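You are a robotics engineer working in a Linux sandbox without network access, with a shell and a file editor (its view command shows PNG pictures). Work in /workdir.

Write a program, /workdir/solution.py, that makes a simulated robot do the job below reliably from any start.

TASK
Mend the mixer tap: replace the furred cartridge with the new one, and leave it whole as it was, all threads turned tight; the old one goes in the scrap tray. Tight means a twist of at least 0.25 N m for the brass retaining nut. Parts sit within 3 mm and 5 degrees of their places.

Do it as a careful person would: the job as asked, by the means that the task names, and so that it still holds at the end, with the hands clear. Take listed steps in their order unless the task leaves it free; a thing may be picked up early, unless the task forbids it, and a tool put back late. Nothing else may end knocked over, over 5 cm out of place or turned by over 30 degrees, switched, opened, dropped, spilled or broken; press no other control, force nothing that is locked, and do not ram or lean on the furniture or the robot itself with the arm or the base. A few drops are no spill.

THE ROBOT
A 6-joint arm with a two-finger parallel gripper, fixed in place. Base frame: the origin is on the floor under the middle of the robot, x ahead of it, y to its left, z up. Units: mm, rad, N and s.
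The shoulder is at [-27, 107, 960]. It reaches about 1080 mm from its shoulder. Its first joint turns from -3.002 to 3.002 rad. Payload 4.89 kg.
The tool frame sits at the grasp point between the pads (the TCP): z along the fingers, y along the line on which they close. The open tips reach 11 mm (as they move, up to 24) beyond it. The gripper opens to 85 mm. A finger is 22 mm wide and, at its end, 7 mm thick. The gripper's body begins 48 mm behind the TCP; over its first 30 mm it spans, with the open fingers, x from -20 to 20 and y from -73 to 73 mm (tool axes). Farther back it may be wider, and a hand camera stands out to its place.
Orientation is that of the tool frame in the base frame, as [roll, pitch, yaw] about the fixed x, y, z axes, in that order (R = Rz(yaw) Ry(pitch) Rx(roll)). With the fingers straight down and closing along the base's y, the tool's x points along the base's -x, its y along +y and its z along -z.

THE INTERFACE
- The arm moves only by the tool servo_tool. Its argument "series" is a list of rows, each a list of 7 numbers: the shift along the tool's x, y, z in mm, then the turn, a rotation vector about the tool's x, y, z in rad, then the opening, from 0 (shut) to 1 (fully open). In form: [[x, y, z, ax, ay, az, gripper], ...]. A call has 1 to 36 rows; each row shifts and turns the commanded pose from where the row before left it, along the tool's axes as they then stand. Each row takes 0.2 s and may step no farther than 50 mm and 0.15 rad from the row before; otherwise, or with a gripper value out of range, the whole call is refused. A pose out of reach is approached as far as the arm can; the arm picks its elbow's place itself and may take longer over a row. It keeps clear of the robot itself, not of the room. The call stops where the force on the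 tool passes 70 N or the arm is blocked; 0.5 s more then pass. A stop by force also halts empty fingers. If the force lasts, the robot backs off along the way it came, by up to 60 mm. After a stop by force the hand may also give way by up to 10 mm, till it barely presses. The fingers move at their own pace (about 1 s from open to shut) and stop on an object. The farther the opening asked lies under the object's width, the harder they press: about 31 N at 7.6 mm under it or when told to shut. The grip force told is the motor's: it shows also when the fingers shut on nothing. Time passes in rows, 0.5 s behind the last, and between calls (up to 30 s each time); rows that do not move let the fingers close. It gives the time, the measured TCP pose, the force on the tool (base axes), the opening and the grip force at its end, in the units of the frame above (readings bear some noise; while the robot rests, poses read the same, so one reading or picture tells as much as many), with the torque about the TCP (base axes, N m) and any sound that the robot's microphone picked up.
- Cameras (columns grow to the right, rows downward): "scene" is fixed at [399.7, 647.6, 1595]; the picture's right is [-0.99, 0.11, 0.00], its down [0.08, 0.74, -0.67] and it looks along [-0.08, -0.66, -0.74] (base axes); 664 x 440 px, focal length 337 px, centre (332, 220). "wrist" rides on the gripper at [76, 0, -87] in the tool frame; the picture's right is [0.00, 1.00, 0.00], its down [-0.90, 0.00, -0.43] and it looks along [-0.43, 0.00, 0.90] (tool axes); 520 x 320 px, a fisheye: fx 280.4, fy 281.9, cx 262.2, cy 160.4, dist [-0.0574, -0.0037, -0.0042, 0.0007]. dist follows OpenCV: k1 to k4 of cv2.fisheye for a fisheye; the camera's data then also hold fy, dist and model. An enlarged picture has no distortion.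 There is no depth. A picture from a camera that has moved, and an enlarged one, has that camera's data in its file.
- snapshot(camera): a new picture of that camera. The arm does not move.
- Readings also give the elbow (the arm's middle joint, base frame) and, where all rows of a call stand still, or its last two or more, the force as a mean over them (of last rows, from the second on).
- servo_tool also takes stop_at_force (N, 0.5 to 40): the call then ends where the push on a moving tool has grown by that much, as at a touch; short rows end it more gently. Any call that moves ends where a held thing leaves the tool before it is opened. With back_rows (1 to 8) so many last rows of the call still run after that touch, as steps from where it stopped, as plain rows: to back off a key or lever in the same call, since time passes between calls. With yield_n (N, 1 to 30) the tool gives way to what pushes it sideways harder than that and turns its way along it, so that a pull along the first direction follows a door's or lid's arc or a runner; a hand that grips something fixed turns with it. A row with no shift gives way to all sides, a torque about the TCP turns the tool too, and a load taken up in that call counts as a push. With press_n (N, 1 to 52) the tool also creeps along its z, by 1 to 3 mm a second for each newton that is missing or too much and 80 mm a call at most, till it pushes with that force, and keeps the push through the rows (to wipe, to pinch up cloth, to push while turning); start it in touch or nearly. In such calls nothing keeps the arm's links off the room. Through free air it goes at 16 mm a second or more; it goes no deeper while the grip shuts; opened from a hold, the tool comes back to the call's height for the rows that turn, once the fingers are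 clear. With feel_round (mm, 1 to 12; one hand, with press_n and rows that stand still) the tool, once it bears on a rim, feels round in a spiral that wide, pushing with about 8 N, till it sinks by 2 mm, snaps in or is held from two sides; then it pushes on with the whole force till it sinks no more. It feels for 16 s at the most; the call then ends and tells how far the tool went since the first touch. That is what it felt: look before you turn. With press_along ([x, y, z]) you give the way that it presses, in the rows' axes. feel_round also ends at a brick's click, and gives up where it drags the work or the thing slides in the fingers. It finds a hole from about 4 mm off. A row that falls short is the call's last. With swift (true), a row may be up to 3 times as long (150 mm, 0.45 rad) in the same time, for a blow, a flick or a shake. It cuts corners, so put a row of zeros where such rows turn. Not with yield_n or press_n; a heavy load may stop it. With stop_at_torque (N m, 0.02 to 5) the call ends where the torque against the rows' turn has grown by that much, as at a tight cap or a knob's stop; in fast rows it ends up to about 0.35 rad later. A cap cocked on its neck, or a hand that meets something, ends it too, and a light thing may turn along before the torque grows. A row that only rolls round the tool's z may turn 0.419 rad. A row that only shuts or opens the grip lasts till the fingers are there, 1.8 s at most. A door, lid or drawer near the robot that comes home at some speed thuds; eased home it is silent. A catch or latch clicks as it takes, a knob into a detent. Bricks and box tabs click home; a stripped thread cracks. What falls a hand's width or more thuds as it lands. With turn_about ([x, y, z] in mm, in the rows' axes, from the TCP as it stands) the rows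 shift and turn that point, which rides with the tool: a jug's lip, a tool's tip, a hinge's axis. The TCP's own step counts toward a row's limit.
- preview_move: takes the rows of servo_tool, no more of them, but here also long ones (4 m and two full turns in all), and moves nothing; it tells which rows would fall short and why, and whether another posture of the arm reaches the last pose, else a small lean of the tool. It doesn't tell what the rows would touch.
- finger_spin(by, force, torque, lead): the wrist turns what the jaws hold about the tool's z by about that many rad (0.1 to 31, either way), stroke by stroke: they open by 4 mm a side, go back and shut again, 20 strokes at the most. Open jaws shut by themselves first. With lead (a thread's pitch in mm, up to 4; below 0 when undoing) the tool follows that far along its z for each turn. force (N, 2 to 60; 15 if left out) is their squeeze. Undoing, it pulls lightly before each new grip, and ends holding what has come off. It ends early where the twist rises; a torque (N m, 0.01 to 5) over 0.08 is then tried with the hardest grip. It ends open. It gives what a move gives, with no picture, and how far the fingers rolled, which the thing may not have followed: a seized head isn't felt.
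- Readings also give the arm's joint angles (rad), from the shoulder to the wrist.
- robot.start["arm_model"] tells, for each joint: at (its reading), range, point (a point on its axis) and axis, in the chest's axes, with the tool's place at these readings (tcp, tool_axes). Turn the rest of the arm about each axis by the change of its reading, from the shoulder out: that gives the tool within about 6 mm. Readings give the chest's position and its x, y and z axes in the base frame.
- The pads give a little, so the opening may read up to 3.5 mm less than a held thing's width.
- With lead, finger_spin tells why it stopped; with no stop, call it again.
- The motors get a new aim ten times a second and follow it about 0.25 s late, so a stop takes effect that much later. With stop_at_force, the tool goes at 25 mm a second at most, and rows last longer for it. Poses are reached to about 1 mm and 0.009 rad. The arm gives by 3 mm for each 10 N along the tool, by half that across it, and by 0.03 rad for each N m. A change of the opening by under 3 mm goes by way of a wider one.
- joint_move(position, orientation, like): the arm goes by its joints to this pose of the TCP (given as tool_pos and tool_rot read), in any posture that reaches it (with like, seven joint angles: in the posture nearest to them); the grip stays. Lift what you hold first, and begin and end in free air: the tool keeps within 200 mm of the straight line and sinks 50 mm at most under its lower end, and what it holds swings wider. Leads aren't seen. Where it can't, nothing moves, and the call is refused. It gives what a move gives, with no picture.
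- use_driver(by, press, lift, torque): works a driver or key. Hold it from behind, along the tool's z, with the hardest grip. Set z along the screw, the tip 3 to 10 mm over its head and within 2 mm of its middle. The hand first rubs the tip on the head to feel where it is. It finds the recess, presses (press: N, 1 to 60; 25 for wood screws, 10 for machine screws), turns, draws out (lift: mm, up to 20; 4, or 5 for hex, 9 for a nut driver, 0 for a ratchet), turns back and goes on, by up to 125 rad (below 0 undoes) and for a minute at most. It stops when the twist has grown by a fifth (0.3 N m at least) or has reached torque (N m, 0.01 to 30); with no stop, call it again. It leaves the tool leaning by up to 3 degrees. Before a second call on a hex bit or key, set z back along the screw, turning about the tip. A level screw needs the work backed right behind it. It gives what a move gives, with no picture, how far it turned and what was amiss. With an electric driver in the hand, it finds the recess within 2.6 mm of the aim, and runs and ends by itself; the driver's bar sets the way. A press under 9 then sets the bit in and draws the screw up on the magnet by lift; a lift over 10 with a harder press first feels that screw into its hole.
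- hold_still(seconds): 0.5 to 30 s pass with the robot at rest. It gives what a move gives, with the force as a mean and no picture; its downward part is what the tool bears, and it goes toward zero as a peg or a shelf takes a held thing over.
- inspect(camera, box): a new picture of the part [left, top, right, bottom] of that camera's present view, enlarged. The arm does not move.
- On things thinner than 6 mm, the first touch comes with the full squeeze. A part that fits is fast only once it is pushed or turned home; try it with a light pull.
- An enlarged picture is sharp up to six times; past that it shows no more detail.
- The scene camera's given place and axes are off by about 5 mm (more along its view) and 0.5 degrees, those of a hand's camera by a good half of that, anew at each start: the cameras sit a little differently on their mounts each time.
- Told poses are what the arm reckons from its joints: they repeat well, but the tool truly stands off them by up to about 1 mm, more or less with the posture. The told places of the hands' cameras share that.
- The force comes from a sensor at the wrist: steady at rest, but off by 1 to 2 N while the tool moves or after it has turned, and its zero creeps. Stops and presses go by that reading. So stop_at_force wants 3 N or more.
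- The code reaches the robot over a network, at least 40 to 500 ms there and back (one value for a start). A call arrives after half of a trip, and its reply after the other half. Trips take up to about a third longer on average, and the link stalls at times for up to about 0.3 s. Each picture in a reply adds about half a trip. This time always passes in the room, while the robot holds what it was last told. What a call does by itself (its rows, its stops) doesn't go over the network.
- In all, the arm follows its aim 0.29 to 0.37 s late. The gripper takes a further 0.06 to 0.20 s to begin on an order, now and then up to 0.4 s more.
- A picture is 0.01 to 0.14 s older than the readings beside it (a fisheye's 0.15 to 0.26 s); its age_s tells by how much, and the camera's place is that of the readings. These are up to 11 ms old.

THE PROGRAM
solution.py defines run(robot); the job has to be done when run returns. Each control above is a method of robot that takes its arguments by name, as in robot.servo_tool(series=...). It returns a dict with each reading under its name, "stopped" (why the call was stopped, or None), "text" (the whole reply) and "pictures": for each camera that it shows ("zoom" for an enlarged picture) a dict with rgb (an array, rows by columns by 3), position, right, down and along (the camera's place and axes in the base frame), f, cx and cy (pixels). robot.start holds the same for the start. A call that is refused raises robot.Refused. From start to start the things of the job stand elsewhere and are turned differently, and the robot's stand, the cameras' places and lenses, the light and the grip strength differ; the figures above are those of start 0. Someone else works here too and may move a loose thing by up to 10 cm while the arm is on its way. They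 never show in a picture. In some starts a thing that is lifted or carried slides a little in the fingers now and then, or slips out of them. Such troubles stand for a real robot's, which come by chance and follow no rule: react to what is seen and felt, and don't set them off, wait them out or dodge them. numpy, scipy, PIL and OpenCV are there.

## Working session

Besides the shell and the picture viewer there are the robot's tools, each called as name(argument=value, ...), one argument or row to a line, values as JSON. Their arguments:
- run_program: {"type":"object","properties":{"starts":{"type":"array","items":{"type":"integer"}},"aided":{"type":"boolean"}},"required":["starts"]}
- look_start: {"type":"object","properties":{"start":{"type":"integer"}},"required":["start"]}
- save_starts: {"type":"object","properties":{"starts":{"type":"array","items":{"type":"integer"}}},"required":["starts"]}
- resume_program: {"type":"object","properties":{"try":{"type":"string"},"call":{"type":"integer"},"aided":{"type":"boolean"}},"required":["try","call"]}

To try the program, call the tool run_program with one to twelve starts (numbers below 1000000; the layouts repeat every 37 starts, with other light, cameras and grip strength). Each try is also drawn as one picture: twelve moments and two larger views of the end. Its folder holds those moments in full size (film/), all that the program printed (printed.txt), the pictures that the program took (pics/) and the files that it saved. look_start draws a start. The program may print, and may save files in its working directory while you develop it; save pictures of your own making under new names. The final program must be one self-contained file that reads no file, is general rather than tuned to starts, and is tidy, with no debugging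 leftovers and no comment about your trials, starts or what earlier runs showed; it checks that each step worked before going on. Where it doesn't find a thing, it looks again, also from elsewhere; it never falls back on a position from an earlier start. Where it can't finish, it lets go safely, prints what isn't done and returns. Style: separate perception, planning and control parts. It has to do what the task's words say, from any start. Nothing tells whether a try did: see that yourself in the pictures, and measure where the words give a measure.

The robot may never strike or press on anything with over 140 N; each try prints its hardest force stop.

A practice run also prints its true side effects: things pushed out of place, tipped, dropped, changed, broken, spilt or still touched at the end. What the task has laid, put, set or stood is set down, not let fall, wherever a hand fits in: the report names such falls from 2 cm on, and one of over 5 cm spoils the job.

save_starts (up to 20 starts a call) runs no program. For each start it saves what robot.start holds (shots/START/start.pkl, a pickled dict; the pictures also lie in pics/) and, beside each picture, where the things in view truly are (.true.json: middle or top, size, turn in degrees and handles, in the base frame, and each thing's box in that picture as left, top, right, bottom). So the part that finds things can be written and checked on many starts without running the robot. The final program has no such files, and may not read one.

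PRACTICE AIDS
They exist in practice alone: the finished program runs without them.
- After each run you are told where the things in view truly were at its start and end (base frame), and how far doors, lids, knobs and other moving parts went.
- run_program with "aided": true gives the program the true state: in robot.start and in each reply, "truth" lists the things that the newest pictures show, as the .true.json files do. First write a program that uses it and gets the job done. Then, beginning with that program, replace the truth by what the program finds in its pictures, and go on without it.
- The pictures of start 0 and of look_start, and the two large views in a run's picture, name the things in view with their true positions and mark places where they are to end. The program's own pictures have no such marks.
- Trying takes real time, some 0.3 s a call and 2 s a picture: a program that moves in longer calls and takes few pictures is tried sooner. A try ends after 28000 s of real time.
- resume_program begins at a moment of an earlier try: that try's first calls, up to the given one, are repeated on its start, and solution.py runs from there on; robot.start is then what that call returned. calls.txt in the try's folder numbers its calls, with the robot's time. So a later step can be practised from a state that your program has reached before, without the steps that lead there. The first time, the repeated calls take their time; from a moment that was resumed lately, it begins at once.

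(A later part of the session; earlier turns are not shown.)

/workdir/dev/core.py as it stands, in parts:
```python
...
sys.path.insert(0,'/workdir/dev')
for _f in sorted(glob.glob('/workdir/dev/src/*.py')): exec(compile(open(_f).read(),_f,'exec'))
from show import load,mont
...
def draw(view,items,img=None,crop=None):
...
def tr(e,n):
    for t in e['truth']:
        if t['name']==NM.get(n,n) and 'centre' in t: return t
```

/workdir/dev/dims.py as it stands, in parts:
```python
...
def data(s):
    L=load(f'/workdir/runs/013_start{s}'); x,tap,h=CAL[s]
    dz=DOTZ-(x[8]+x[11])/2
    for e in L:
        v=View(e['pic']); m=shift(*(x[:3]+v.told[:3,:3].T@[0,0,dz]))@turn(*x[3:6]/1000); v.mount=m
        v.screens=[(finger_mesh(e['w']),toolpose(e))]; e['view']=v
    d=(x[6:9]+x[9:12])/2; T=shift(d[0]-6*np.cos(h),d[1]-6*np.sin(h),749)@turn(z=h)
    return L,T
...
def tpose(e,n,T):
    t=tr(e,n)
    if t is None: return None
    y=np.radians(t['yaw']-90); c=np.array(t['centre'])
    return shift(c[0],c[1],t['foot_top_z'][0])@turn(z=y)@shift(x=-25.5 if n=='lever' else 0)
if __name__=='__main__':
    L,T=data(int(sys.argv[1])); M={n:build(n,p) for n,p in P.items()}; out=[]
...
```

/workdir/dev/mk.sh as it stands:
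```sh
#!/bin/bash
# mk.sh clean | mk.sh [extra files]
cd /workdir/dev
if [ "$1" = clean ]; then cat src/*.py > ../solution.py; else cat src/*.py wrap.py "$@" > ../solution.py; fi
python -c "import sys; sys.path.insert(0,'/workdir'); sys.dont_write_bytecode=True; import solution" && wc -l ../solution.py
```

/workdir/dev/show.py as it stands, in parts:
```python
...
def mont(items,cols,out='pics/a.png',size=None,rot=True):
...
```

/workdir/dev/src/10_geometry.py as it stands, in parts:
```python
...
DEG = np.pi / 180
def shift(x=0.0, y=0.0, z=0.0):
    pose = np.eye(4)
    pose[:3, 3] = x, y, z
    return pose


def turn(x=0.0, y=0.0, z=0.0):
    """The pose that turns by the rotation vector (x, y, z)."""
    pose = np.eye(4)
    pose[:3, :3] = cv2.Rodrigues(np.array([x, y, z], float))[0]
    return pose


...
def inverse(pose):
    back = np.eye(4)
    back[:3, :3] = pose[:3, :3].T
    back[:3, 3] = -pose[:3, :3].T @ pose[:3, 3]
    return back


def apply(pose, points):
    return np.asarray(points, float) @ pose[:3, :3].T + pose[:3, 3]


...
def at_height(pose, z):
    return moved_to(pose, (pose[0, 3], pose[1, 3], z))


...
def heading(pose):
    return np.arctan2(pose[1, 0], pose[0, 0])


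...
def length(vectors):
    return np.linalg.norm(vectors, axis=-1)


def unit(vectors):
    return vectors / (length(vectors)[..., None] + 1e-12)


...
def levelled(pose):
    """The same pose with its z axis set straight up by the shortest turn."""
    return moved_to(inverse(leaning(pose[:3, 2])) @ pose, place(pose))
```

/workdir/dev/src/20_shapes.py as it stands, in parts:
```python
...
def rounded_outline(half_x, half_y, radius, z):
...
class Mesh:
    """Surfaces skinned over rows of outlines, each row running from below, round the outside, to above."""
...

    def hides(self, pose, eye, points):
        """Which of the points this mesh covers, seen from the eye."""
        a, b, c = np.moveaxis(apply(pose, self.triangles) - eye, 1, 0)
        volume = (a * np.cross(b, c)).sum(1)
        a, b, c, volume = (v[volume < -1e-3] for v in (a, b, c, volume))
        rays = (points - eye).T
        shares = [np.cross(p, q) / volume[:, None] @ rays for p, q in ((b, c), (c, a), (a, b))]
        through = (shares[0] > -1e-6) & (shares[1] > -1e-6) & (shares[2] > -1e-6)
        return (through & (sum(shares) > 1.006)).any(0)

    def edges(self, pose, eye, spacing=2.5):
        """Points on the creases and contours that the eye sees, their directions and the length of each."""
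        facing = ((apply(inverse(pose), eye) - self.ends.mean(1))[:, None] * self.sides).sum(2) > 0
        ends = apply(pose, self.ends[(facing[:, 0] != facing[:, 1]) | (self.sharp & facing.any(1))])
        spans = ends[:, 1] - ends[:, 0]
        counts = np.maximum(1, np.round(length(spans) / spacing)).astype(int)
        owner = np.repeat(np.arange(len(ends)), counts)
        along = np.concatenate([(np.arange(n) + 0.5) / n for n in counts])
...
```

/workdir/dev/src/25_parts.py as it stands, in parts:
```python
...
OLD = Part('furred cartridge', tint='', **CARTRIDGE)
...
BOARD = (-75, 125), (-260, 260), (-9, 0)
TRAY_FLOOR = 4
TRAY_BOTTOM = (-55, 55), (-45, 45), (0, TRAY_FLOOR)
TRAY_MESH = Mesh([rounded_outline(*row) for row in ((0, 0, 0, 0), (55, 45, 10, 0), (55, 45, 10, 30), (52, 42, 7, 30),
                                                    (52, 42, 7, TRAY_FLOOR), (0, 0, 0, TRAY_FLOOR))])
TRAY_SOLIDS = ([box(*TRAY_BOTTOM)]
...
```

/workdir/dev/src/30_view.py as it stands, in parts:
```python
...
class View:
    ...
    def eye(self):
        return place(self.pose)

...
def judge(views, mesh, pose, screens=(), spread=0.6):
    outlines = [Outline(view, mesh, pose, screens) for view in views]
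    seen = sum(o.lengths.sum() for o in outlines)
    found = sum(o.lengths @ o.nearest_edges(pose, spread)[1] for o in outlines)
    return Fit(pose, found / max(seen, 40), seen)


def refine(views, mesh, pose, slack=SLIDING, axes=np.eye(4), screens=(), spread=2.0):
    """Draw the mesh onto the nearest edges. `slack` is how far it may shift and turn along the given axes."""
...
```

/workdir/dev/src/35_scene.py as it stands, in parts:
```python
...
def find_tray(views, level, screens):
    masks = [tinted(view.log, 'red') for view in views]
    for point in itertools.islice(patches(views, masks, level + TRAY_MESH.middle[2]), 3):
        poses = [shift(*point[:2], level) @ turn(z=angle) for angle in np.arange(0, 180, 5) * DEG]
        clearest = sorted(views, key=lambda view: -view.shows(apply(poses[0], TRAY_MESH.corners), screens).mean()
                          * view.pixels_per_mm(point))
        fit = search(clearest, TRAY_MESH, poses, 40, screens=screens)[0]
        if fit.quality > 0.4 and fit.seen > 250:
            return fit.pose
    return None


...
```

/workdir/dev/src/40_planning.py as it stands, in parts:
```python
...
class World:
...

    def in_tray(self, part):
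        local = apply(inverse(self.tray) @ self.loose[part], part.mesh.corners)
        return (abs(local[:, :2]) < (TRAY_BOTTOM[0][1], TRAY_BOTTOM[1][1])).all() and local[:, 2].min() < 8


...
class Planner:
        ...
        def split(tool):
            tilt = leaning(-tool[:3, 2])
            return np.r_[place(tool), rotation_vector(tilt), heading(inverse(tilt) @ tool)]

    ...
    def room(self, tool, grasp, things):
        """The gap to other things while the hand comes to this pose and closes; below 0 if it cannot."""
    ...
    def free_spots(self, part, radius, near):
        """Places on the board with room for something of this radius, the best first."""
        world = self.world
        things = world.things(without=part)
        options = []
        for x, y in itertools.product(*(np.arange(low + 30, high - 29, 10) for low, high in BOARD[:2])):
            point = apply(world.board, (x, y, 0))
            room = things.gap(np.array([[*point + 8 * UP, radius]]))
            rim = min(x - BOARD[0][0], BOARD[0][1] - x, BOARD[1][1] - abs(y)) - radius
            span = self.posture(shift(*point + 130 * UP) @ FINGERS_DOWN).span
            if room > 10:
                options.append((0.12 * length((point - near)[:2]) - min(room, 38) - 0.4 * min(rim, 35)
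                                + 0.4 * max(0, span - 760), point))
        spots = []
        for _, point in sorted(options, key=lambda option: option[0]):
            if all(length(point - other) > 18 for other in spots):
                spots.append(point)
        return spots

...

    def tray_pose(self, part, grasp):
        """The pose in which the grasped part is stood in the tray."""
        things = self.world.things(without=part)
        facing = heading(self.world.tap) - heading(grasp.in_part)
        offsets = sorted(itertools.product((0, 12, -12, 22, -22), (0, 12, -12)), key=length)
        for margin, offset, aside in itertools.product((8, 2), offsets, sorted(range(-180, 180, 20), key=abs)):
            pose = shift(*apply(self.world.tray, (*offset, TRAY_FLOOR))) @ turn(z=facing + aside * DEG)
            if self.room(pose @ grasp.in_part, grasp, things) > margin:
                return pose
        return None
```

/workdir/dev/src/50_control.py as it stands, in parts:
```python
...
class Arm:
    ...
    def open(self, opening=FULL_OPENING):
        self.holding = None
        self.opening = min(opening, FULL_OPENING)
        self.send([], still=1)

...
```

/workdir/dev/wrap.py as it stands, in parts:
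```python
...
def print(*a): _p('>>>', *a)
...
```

View /workdir/pics/a.png

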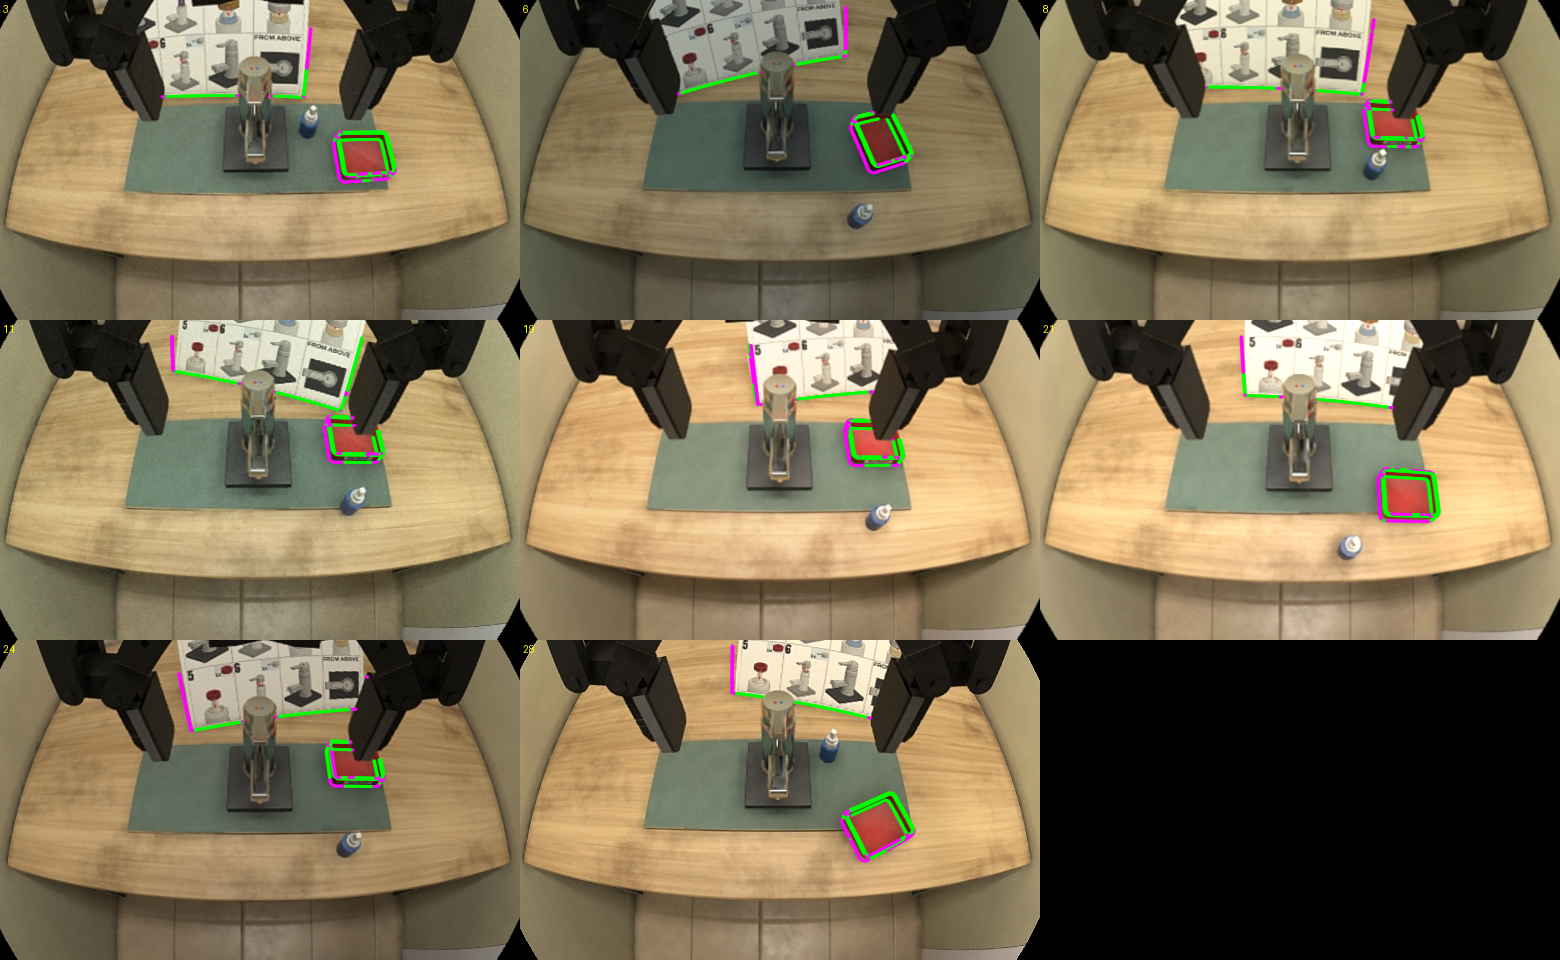

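```bash
cd /workdir/dev && cat > ed.py <<'EOF'
import glob
def sub(a,b,f=None):
    fs=[x for x in ([f] if f else sorted(glob.glob('/workdir/dev/src/*.py'))) if a in open(x).read()]
    assert len(fs)==1,(len(fs),a); s=open(fs[0]).read(); assert s.count(a)==1,(s.count(a),a); open(fs[0],'w').write(s.replace(a,b))
def repl(name,text):
    """replace a whole def (by its 'def name(' line) with text"""
    hits=[]
    for f in sorted(glob.glob('/workdir/dev/src/*.py')):
        L=open(f).read().split('\n')
        hits+=[(f,L,i) for i,l in enumerate(L) if l.strip().startswith(f'def {name}(')]
    assert len(hits)==1,(name,len(hits)); f,L,i=hits[0]; ind=len(L[i])-len(L[i].lstrip()); j=i+1
    while j<len(L) and (not L[j].strip() or len(L[j])-len(L[j].lstrip())>ind): j+=1
    if text.strip():
        while not L[j-1].strip(): j-=1
        L[i:j]=text.strip('\n').split('\n')
    else: L[i:j]=[]
    open(f,'w').write('\n'.join(L))
if __name__=='__main__':
    import sys
    for name in sys.argv[1:]:
      for f in sorted(glob.glob('/workdir/dev/src/*.py')):
        L=open(f).read().split('\n')
        for i,l in enumerate(L):
            if l.strip().startswith((f'def {name}(',f'class {name}:')):
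                ind=len(l)-len(l.lstrip()); j=i+1
                while j<len(L) and (not L[j].strip() or len(L[j])-len(L[j].lstrip())>ind): j+=1
                print('\n'.join(L[i:j]).rstrip()+'\n')
EOF
python - <<'EOF'
from ed import *
repl('hides','''
    def hides(self, pose, eye, points):
        """Which of the points this mesh covers, seen from the eye."""
        hidden = np.zeros(len(points), bool)
        rays = points - eye
        near = np.flatnonzero(length(np.cross(unit(rays), apply(pose, self.middle) - eye)) < self.radius)
        if len(near):
            a, b, c = np.moveaxis(apply(pose, self.triangles) - eye, 1, 0)
            normals = np.cross([b, c, a], [c, a, b])
            volumes = (a * normals[0]).sum(1)
            facing = volumes < -1e-3
            normals = (normals[:, facing] / volumes[facing, None]).astype(np.float32)
            for batch in np.array_split(near, len(near) // 300 + 1):
                shares = normals @ rays[batch].T.astype(np.float32)
                hidden[batch] = ((shares.min(0) > -1e-4) & (shares.sum(0) > 1.006)).any(0)
        return hidden
''')
EOF
cat > t4.py <<'EOF'
from dims import *
from scipy.optimize import minimize
G=[]
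for s in (8,19,21,24,28):
    L,T=data(s); e=[e for e in L if e['tag']=='old parked'][0]; t=tr(e,'scrap tray')
    G.append((e['view'],shift(*t['centre'][:2],749)@turn(z=t['yaw']*DEG),[(OLD.mesh,tpose(e,'old',T))]))
def mk(x): return Mesh([rounded_outline(*r) for r in ((0,0,0,0),(55-x[0],45-x[0],x[3],0),(55,45,x[3],30),(55-x[1],45-x[1],x[3]-x[1],30),(55-x[2],45-x[2],x[3]-x[1],4),(0,0,0,4))])
x=np.array([0,3,3,10.])
for it in range(2):
  P=[refine([v],mk(x),p,(2,2,.05,.001,.001,.02),screens=sc).pose for v,p,sc in G]
  for k,r in ((1,np.arange(1.5,5,.5)),(3,np.arange(7,14)),(0,np.arange(0,9)),(2,np.arange(3,14))):
    q=[np.mean([judge([v],mk(np.where(np.arange(4)==k,a,x)),p,sc).quality for (v,_,sc),p in zip(G,P)]) for a in r]; x[k]=r[np.argmax(q)]; print(k,np.array(q),x)
mont([('',draw(v,[(mk(x),p,sc)])) for (v,_,sc),p in zip(G,P)][2:],3,'/workdir/pics/a.png',size=.8)
EOF
OMP_NUM_THREADS=1 python t4.py | tail -4
```

```text
1 [0.69 0.7  0.73 0.71 0.63 0.58 0.56] [ 0.   2.5  5.  10. ]
3 [0.68 0.7  0.71 0.73 0.74 0.72 0.7 ] [ 0.   2.5  5.  11. ]
0 [0.74 0.73 0.7  0.7  0.71 0.72 0.73 0.73 0.73] [ 0.   2.5  5.  11. ]
2 [0.72 0.73 0.74 0.71 0.72 0.69 0.66 0.64 0.64 0.64 0.64] [ 0.   2.5  5.  11. ]
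```

View /workdir/pics/a.png

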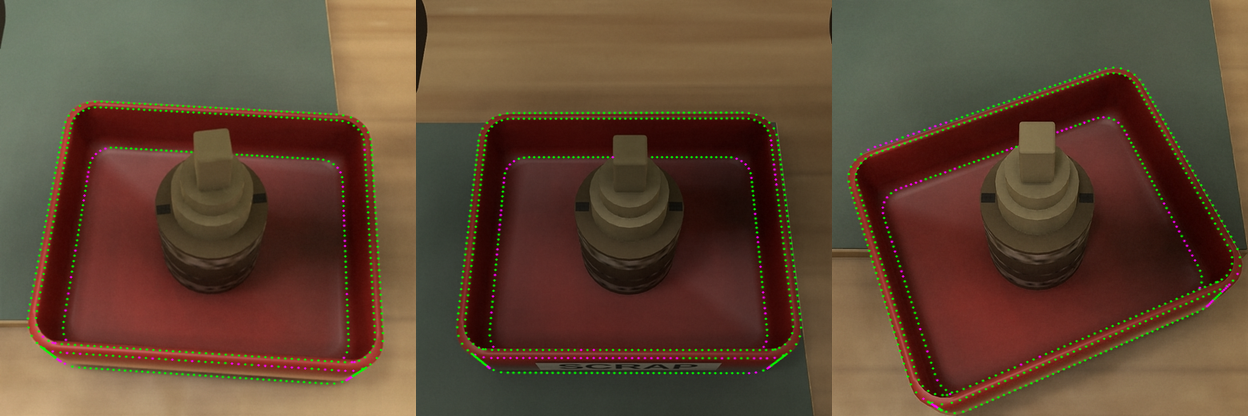

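```bash
cd /workdir/dev && python - <<'EOF'
from ed import *
sub('''((0, 0, 0, 0), (55, 45, 10, 0), (55, 45, 10, 30), (52, 42, 7, 30),
                                                    (52, 42, 7, TRAY_FLOOR), (0, 0, 0, TRAY_FLOOR))])''','''(
    (0, 0, 0, 0), (54, 44, 11, 0), (55, 45, 11, 29.5), (52.5, 42.5, 8.5, 29.5), (50, 40, 8.5, TRAY_FLOOR),
    (0, 0, 0, TRAY_FLOOR))])''')
sub('''fit.seen > 250:
            return fit.pose''','''fit.seen > 250:
            return levelled(at_height(fit.pose, level))''')
repl('tray_pose','''
    def tray_pose(self, part, grasp):
        """The pose in which the grasped part is stood in the tray, away from where the tray overhangs the board."""
        world = self.world
        things = world.things(without=part)
        facing = heading(world.tap) - heading(grasp.in_part)
        points = apply(world.tray, list(itertools.product((0, 12, -12, 22, -22), (0, 12, -12), [TRAY_FLOOR])))
        points = sorted(points, key=lambda point: length(point - points[0]) - 2 * min(world.inset(point), 25))
        for margin, point, aside in itertools.product((8, 2), points, sorted(range(-180, 180, 20), key=abs)):
            pose = shift(*point) @ turn(z=facing + aside * DEG)
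            if self.room(pose @ grasp.in_part, grasp, things) > margin:
                return pose
        return None
''')
sub('''    def in_tray(self''','''    def inset(self, point):
        """How far the point lies inside the board's edge."""
        x, y, _ = apply(inverse(self.board), point)
        return min(x - BOARD[0][0], BOARD[0][1] - x, BOARD[1][1] - abs(y))

    def in_tray(self''')
sub("rim = min(x - BOARD[0][0], BOARD[0][1] - x, BOARD[1][1] - abs(y)) - radius","rim = world.inset(point) - radius")
EOF
./mk.sh
```

```text
1906 ../solution.py
```

run_program(
  starts=[19,4],
  aided=true,
)

```text
start 19: the program ran to its end; ended at 639 s after 314 calls; force stops 0; side effects: none; picture: runs/015_start19/film.png
truly, at the start (base frame, mm): new cartridge middle [625.0, -343.0, 780.0], turned -14.0 degrees; chrome dome cover middle [852.0, -321.0, 888.0], turned -135.0 degrees; tap lever middle [834.0, -303.0, 923.0], turned -135.0 degrees; scrap tray top [725.0, -470.0, 753.0], turned -135.0 degrees
truly, at the end (base frame, mm): chrome dome cover middle [852.0, -323.0, 888.0], turned -136.0 degrees; tap lever middle [834.0, -305.0, 923.0], turned -135.0 degrees; furred cartridge middle [724.0, -470.0, 793.0], turned -135.0 degrees; scrap tray top [725.0, -471.0, 753.0], turned -135.0 degrees; scrap tray middle [725.0, -471.0, 764.0], turned -135.0 degrees; mixer tap body middle [836.0, -306.0, 812.0], turned -135.0 degrees; mixer tap leaflet middle [935.0, -600.0, 873.0], turned -124.0 degrees; tap repair work board middle [835.0, -304.0, 744.0], turned -135.0 degrees
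>>> The nut was tightened to 0.44 N m.
calls 315 cpu 32

start 4: the program ran to its end; ended at 744 s after 407 calls; force stops 0; side effects: none; picture: runs/015_start4/film.png
truly, at the start (base frame, mm): new cartridge middle [562.0, -284.0, 758.0], turned 50.0 degrees; chrome dome cover middle [817.0, -286.0, 888.0], turned -135.0 degrees; tap lever middle [799.0, -268.0, 923.0], turned -135.0 degrees; scrap tray top [690.0, -435.0, 753.0], turned -135.0 degrees
truly, at the end (base frame, mm): chrome dome cover middle [818.0, -284.0, 888.0], turned 145.0 degrees; tap lever middle [801.0, -265.0, 923.0], turned -138.0 degrees; furred cartridge middle [690.0, -434.0, 793.0], turned -135.0 degrees; scrap tray top [690.0, -434.0, 753.0], turned -135.0 degrees; scrap tray middle [690.0, -434.0, 764.0], turned -135.0 degrees; mixer tap leaflet middle [914.0, -497.0, 873.0], turned -130.0 degrees; mixer tap body middle [801.0, -267.0, 812.0], turned -135.0 degrees; tap repair work board middle [800.0, -268.0, 744.0], turned -135.0 degrees
>>> The nut was tightened to 0.48 N m.
>>> Setback (fit the dome): the dome does not sit right.
>>> Setback (fit the dome): the dome does not go home.
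calls 408 cpu 40
```

```bash
cd /workdir && cat > dev/tr.sh <<'EOF'
#!/bin/bash
# tr.sh RUN from to   (call numbers)
awk -v a=${2:-0} -v b=${3:-99999} '{ if (match($0,/^\[[0-9]+\]/)) n=substr($0,2,RLENGTH-2)+0; if (n>=a && n<=b) print }' /workdir/runs/$1/trace.txt | sed -e "s/{'stop_at_force': \([0-9.]*\)}/F\1/" -e "s/{'stop_at_torque': \([0-9.]*\)}/T\1/" -e 's/stopped in row \([0-9]*\).*as was asked.*/STOP\1/' -e 's/, / /g' -e 's/  */ /g' | cut -c1-${W:-200}
EOF
chmod +x dev/tr.sh; dev/tr.sh 015_start4 0 45; grep -n "Done: fit the retaining" -B22 -A22 runs/015_start4/trace.txt | cut -d- -f2- | sed -e 's/, / /g' -e 's/  */ /g'| cut -c1-190
```

```text
[0] <module>/run start
 TRUE new cartridge [562.0 -284.0 758.0] 50.0 90 [738.0 778.0]
 TRUE chrome dome cover [817.0 -286.0 888.0] -135.0 0 [875.0 901.0]
 TRUE tap lever [799.0 -268.0 923.0] -135.0 0 [902.0 944.0]
 * find_board -> [ 827.7 -287.7 740. ] b[ 827.7 -287.7 740. ] h135.0 l0.0 2.1s
[1] find_tap/glide n15 t=5.8 p=[678.8 -139.0 1206.1] F=[-0.7 1.6 -0.7] Tz=-0.03 w=85.2 j6=0.354 
[2] glide/snapshot snapshot
 * find_board -> [ 827.7 -287.7 740. ] b[ 827.7 -287.7 740. ] h135.0 l0.0 2.2s
[3] find_tap/close_up inspect
 * fit_tap -> Fit([ 818.7 -290.9 747.3] b[ 818.7 -290.9 747.3] h135.0 l0.3 q=0.62 seen=1872) 1.3s
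>>> Done: find the tap.
[4] look_from/travel n4 t=11.1 p=[670.8 -142.6 1127.7] F=[-1.2 1.4 -0.4] Tz=-0.01 w=85.2 j6=0.342 
[5] overview/snapshot snapshot
 TRUE mixer tap body [800.0 -269.0 812.0] -135.0 0 [749.0 875.0]
 TRUE tap repair work board [799.0 -268.0 744.0] -135.0 0 [740.0 749.0]
[6] look_from/travel n6 t=13.1 p=[549.7 -263.2 1127.4] F=[-0.3 2.1 -0.9] Tz=-0.03 w=85.2 j6=0.044 
[7] overview/snapshot snapshot
 TRUE scrap tray [690.0 -435.0 764.0] -135.0 0 [749.0 779.0]
[8] look_from/travel n11 t=16.1 p=[791.2 -22.3 1127.4] F=[-0.5 1.6 -0.3] Tz=-0.01 w=85.2 j6=0.572 
[9] overview/snapshot snapshot
 * find_leaflet -> [ 841.4 -449.3 738.3] b[-128. 96. -9.] h5.0 l0.0 0.4s
 * find_tray -> [ 689.6 -441.5 747.3] b[-15.1 197.8 0. ] h-90.5 l0.0 1.0s
[10] look_from/travel n8 t=19.9 p=[691.9 -234.7 1067.1] F=[-0.4 2.1 -1.1] Tz=0.0 w=85.2 j6=0.23 
[11] calibrate/close_up inspect
 TRUE mixer tap leaflet [914.0 -497.0 873.0] -130.0 0 [740.0 1005.0]
 * solve_mount -> ([-0. 0. 0.] r[-0. 0. 0.] [ 816.2 -288.4 901.7] b[ 3.5 -0. 154.4] h0.2 l0.0 [0.]) 0.0s
[12] look_from/travel n4 t=21.5 p=[759.2 -160.6 1068.4] F=[-0.4 1.5 -0.6] Tz=-0.01 w=85.2 j6=0.368 
[13] calibrate/close_up inspect
 * solve_mount -> ([0.1 0. 0. ] r[0. 0.1 0.3] [ 816.3 -288.4 902. ] b[ 3.5 -0. 154.7] h-0.1 l0.0 [0. 0.]) 0.0s
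[14] look_from/travel n5 t=23.3 p=[787.8 -260.9 1024.5] F=[-0.4 1.9 -0.2] Tz=-0.01 w=85.2 j6=0.272 
[15] calibrate/close_up inspect
 * solve_mount -> ([ 0.1 -0. 0.1] r[0.3 0.2 0.2] [ 815.9 -287.2 900.9] b[ 4.7 -0.7 153.7] h-0.1 l0.0 [0. 0. 0.1]) 0.0s
[16] look_from/travel n15 t=27.2 p=[816.4 -287.1 988.3] F=[-1.4 4.1 -0.9] Tz=-0.07 w=85.2 j6=2.161 
[17] calibrate/close_up inspect
 * solve_mount -> ([1.9 0. 0.1] r[0.3 0.2 0.2] [ 817.2 -285.9 901. ] b[ 4.6 -2.4 153.7] h-0.1 l0.0 [0. 0. 0. 0.]) 0.1s
[18] look_from/travel n15 t=31.0 p=[817.1 -285.6 988.3] F=[-0.9 1.4 -0.2] Tz=-0.02 w=85.2 j6=0.258 
[19] calibrate/close_up inspect
 * solve_mount -> ([1.8 0.5 0. ] r[0.4 0.2 0.2] [ 817. -285.9 900.8] b[ 4.8 -2.3 153.5] h-0.1 l0.0 [0. 0. 0.2 0. 0.1]) 0.0s
[20] look_from/travel n15 t=34.9 p=[816.9 -285.2 988.5] F=[0.3 -2.4 1.0] Tz=0.09 w=85.2 j6=-1.644 
[21] calibrate/close_up inspect
 * solve_mount -> ([ 1.7 0.4 -0. ] r[0.4 0.2 0.2] [ 817. -285.8 900.8] b[ 4.9 -2.3 153.6] h-0.1 l0.0 [0. 0. 0.2 0. 0.1 0.1]) 0.0s
 * parking dome -> [ 891.5 -176.4 747.8] b[ 25. -130. 0.] h0.0 l0.0 0.1s
[22] touch_board/travel n15 t=38.9 p=[891.6 -177.0 931.1] F=[-0.7 1.8 -0.3] Tz=-0.03 w=0.0 j6=0.426 
[23] touch_board/travel n5 t=40.6 p=[891.6 -175.7 811.5] F=[-0.4 1.7 -0.4] Tz=-0.02 w=0.0 j6=0.417 
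[24] touch_board/feel n6 F5 t=42.5 p=[891.5 -176.9 786.2] F=[0.1 0.0 0.5] Tz=0.0 w=0.0 j6=0.422 
[25] touch_board/feel n29 F4 t=46.5 p=[891.7 -177.1 772.8] F=[0.0 -0.3 0.3] Tz=0.0 w=0.0 j6=0.422 STOP18
[26] calibrate/touch_board n3 t=47.8 p=[891.3 -176.1 876.5] F=[0.1 0.1 -0.7] Tz=-0.01 w=0.0 j6=0.417 
 * touch_board -> 748.80 0.1s
 * find_leaflet -> [ 839.2 -438.6 739.8] b[-124. 92. -9.] h5.0 l0.0 0.4s
 * find_tray -> [ 689.4 -436.4 748.8] b[-16.7 196.6 0. ] h-90.5 l0.0 1.1s
>>> Done: measure the workplace.
[27] look_from/travel n3 t=50.9 p=[890.7 -175.6 976.0] F=[-0.3 0.1 -0.2] Tz=0.01 w=85.2 j6=0.417 
[28] look_from/travel n11 t=53.8 p=[577.9 -293.3 976.6] F=[0.1 0.3 -0.2] Tz=0.01 w=85.2 j6=0.042 
[29] look_from/travel n3 t=55.1 p=[577.0 -293.1 920.3] F=[-0.2 0.0 0.4] Tz=0.01 w=85.2 j6=0.049 
[30] look_at/close_up inspect
[31] look_from/travel n8 t=58.9 p=[524.5 -279.6 891.6] F=[0.1 -1.3 -0.2] Tz=0.12 w=85.2 j6=-0.77 
[32] look_at/close_up inspect
 * fit_anyhow new cartridge -> Fit([ 593.4 -309.5 756. ] b[141. 175.1 7.2] h95.3 l89.6 q=0.75 seen=824) 3.6s
 * examine new cartridge -> [ 593.4 -309.5 756. ] b[141. 175.1 7.2] h95.3 l89.6 5.2s
 * fitting_grasp new cartridge -> None 0.0s
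 * parking new cartridge -> [ 601.1 -380.8 748.8] b[ 85. 220. -0.] h98.8 l0.0 0.1s
 * regrasp new cartridge -> (Grasp([ 1.6 10.1 40.3] z[-0.11 -0.7 -0.71] y[-0.99 0.15 0.0] 51) [ 601.1 -380.8 748.8] b[ 85. 220. -0.] h98.8 l0.0) 0.4s
[33] close_on/travel n10 t=65.7 p=[532.5 -259.1 855.9] F=[-0.5 1.2 -0.5] Tz=-0.01 w=51.2 j6=-0.056 
[34] close_on/travel n3 t=67.0 p=[533.2 -258.6 805.4] F=[-0.3 1.1 -0.2] Tz=-0.04 w=51.2 j6=-0.065 
[35] close_on/feel n11 F5 t=69.9 p=[561.7 -283.2 766.7] F=[-0.3 -0.1 -0.6] Tz=0.03 w=51.2 j6=-0.054 
[36] close_on/settle n2 t=70.9 p=[562.2 -284.0 766.8] F=[-0.4 0.3 -0.3] Tz=0.03 w=51.2 j6=-0.051 
[37] close_on/settle n2 t=72.0 p=[562.2 -284.0 766.8] F=[-0.2 0.4 -0.6] Tz=0.01 w=51.2 j6=-0.051 
[38] close_on/grip n1 t=73.5 p=[562.9 -283.4 766.9] F=[-0.6 0.2 -0.4] Tz=0.03 w=34.4 j6=-0.052 
[39] make_ready/pick n8 t=75.8 p=[563.0 -283.7 804.3] F=[0.2 0.0 -1.7] Tz=0.0 w=34.4 j6=-0.052 
[40] set_down/travel n5 t=77.5 p=[562.0 -283.3 894.5] F=[-0.2 0.4 -1.3] Tz=-0.01 w=34.4 j6=-0.052 
[41] set_down/travel n13 t=80.8 p=[608.9 -388.4 895.5] F=[0.4 -1.9 0.0] Tz=-0.13 w=34.4 j6=-0.019 
[42] set_down/travel n4 t=82.2 p=[609.4 -387.8 838.7] F=[0.4 -2.8 0.1] Tz=-0.21 w=34.4 j6=-0.019 
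[43] set_down/feel n9 F5 t=84.7 p=[608.5 -388.2 793.5] F=[-0.2 0.3 -0.3] Tz=0.02 w=34.4 j6=-0.019 
[44] set_down/feel n12 F4 t=86.5 p=[608.4 -388.3 789.3] F=[0.1 0.4 0.5] Tz=0.02 w=34.4 j6=-0.014 STOP6
[45] let_go/open n1 t=87.8 p=[608.5 -388.3 789.3] F=[-0.3 0.1 0.0] Tz=0.01 w=51.6 j6=-0.014 
[259] tighten/open n1 t=489.7 p=[817.3 -285.0 901.5] F=[-0.6 1.4 -0.8] Tz=-0.04 w=58.4 j6=0.414 
[260] tighten/roll n2 t=490.8 p=[817.3 -285.0 901.4] F=[-0.5 1.4 -0.8] Tz=-0.04 w=58.4 j6=0.38 
[261] tighten/settle n2 t=491.9 p=[817.4 -283.6 900.6] F=[-0.6 1.0 -0.9] Tz=-0.01 w=58.4 j6=0.382 
[262] tighten/settle n2 t=493.0 p=[817.5 -284.9 901.4] F=[-0.4 1.5 -0.8] Tz=-0.02 w=58.4 j6=0.38 
[263] tighten/grip n1 t=494.4 p=[817.3 -284.7 901.6] F=[-1.5 2.5 -0.6] Tz=-0.22 w=42.4 j6=0.387 
[264] tighten/roll n2 t=495.5 p=[817.3 -284.7 901.7] F=[-0.1 1.3 -1.2] Tz=0.22 w=42.0 j6=0.396 
[265] tighten/roll n2 t=496.6 p=[817.3 -284.7 901.7] F=[-0.8 0.3 -0.9] Tz=0.16 w=42.0 j6=0.417 
[266] tighten/roll n2 t=497.7 p=[817.3 -284.7 901.7] F=[-1.3 0.4 -0.3] Tz=0.07 w=42.0 j6=0.445 
[267] tighten/roll n2 t=498.7 p=[817.3 -284.7 901.7] F=[-1.6 0.6 -0.7] Tz=0.23 w=42.0 j6=0.464 
[268] tighten/roll n2 t=499.8 p=[817.3 -284.7 901.7] F=[0.2 1.0 -1.2] Tz=0.36 w=42.0 j6=0.487 
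[269] tighten/roll n2 t=500.9 p=[817.2 -284.7 901.6] F=[0.5 1.1 -1.2] Tz=0.46 w=42.0 j6=0.51 
>>> The nut was tightened to 0.48 N m.
[270] look_from/travel n4 t=502.4 p=[817.5 -283.1 983.5] F=[-0.4 1.1 -1.3] Tz=-0.05 w=85.2 j6=0.281 
[271] check_tap/close_up inspect
 TRUE new cartridge [817.0 -284.0 887.0] 43.0 0 [847.0 927.0]
 TRUE brass retaining nut [817.0 -284.0 885.0] -149.0 0 [877.0 894.0]
 TRUE chrome dome cover [672.0 -311.0 762.0] -177.0 0 [749.0 775.0]
 TRUE tap lever [873.0 -158.0 770.0] -135.0 0 [749.0 790.0]
 TRUE mixer tap body [800.0 -268.0 812.0] -135.0 0 [749.0 875.0]
 * fit_tap -> Fit([ 817. -283.5 748.9] b[ 1.6 -1.7 0.1] h-0.1 l0.2 q=0.76 seen=1006) 0.2s
 * fit_on_tap retaining nut -> Fit([ 816.9 -284. 876.6] b[ 1.4 -1.3 127.8] h-14.3 l0.5 q=0.88 seen=362) 0.5s
 * check_tap retaining nut -> [ -0.3 0.4 127.8] r[ -0.1 -0.5 -14.2] 0.8s
388:>>> Done: fit the retaining nut.
[272] look_from/travel n6 t=505.1 p=[670.2 -310.2 902.8] F=[0.0 1.1 -0.7] Tz=-0.03 w=85.2 j6=0.122 
[273] look_at/close_up inspect
 * fit_standing dome -> Fit([ 672. -310.9 748.9] b[ 84.5 120.4 0.1] h-48.9 l0.0 q=0.82 seen=512) 0.1s
 * examine dome -> [ 672. -310.9 748.9] b[ 84.5 120.4 0.1] h-48.9 l0.0 0.1s
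 * fitting_grasp dome -> Grasp([-0. 0. 23.5] z[0.0 -0.0 -1.0] y[0.97 -0.26 0.0] 70) 0.2s
[274] close_on/travel n5 t=507.2 p=[671.9 -311.5 856.3] F=[0.0 0.1 -0.2] Tz=0.0 w=70.4 j6=-0.333 
[275] close_on/travel n2 t=508.3 p=[672.0 -310.3 828.0] F=[-0.4 -0.3 0.1] Tz=-0.02 w=70.4 j6=-0.332 
[276] close_on/feel n11 {'stop_at_force': 5} t=511.2 p=[671.6 -311.1 772.9] F=[0.1 0.3 0.2] Tz=0.01 w=70.4 j6=-0.34 
[277] close_on/settle n2 t=512.3 p=[671.6 -311.1 772.8] F=[-0.2 -0.2 -0.1] Tz=0.01 w=70.4 j6=-0.34 
[278] close_on/settle n2 t=513.3 p=[672.3 -310.7 771.6] F=[-0.2 -0.1 -0.3] Tz=0.02 w=70.4 j6=-0.333 
[279] close_on/grip n1 t=514.6 p=[672.3 -310.7 771.8] F=[0.2 0.3 0.1] Tz=0.03 w=54.4 j6=-0.333 
[280] install/pick n6 t=516.5 p=[672.6 -311.0 800.5] F=[-0.2 0.2 -1.2] Tz=0.0 w=54.4 j6=-0.333 
[281] install/travel n8 t=518.9 p=[672.6 -310.8 960.7] F=[0.0 0.4 -1.4] Tz=0.01 w=54.4 j6=-0.333 
[282] install/travel n9 t=521.4 p=[818.1 -283.0 965.9] F=[-0.4 1.1 -1.2] Tz=-0.02 w=54.4 j6=0.269 
[283] install/close_up inspect
 TRUE chrome dome cover [818.0 -283.0 956.0] 157.0 0 [943.0 969.0]
 * fit_held dome -> Fit([ 817.4 -282.9 944.2] b[ 1.8 -2.4 195.4] h-74.9 l0.1 q=0.83 seen=478) 0.3s
[284] push_on/feel n12 {'stop_at_force': 5} t=524.8 p=[817.3 -284.1 917.9] F=[-0.1 0.1 -0.3] Tz=0.02 w=54.4 j6=0.276 
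[285] push_on/settle n2 t=525.9 p=[818.1 -283.4 917.9] F=[0.5 0.0 0.0] Tz=0.0 w=54.4 j6=0.267 
[286] push_on/settle n2 t=527.0 p=[817.5 -284.0 919.0] F=[0.0 0.1 -0.2] Tz=-0.01 w=54.4 j6=0.267 
[287] push_on/feel n13 {'stop_at_force': 5} t=530.1 p=[817.2 -284.3 897.7] F=[-1.6 -1.1 -0.4] Tz=0.02 w=54.4 j6=0.274 snap stopped in row 13: the force on the tool changed by as much as was 
[288] push_on/press n16 {'press_n': 14} t=534.0 p=[817.3 -284.2 897.6] F=[-2.2 1.2 12.5] Tz=-0.01 w=54.4 j6=0.276 
```

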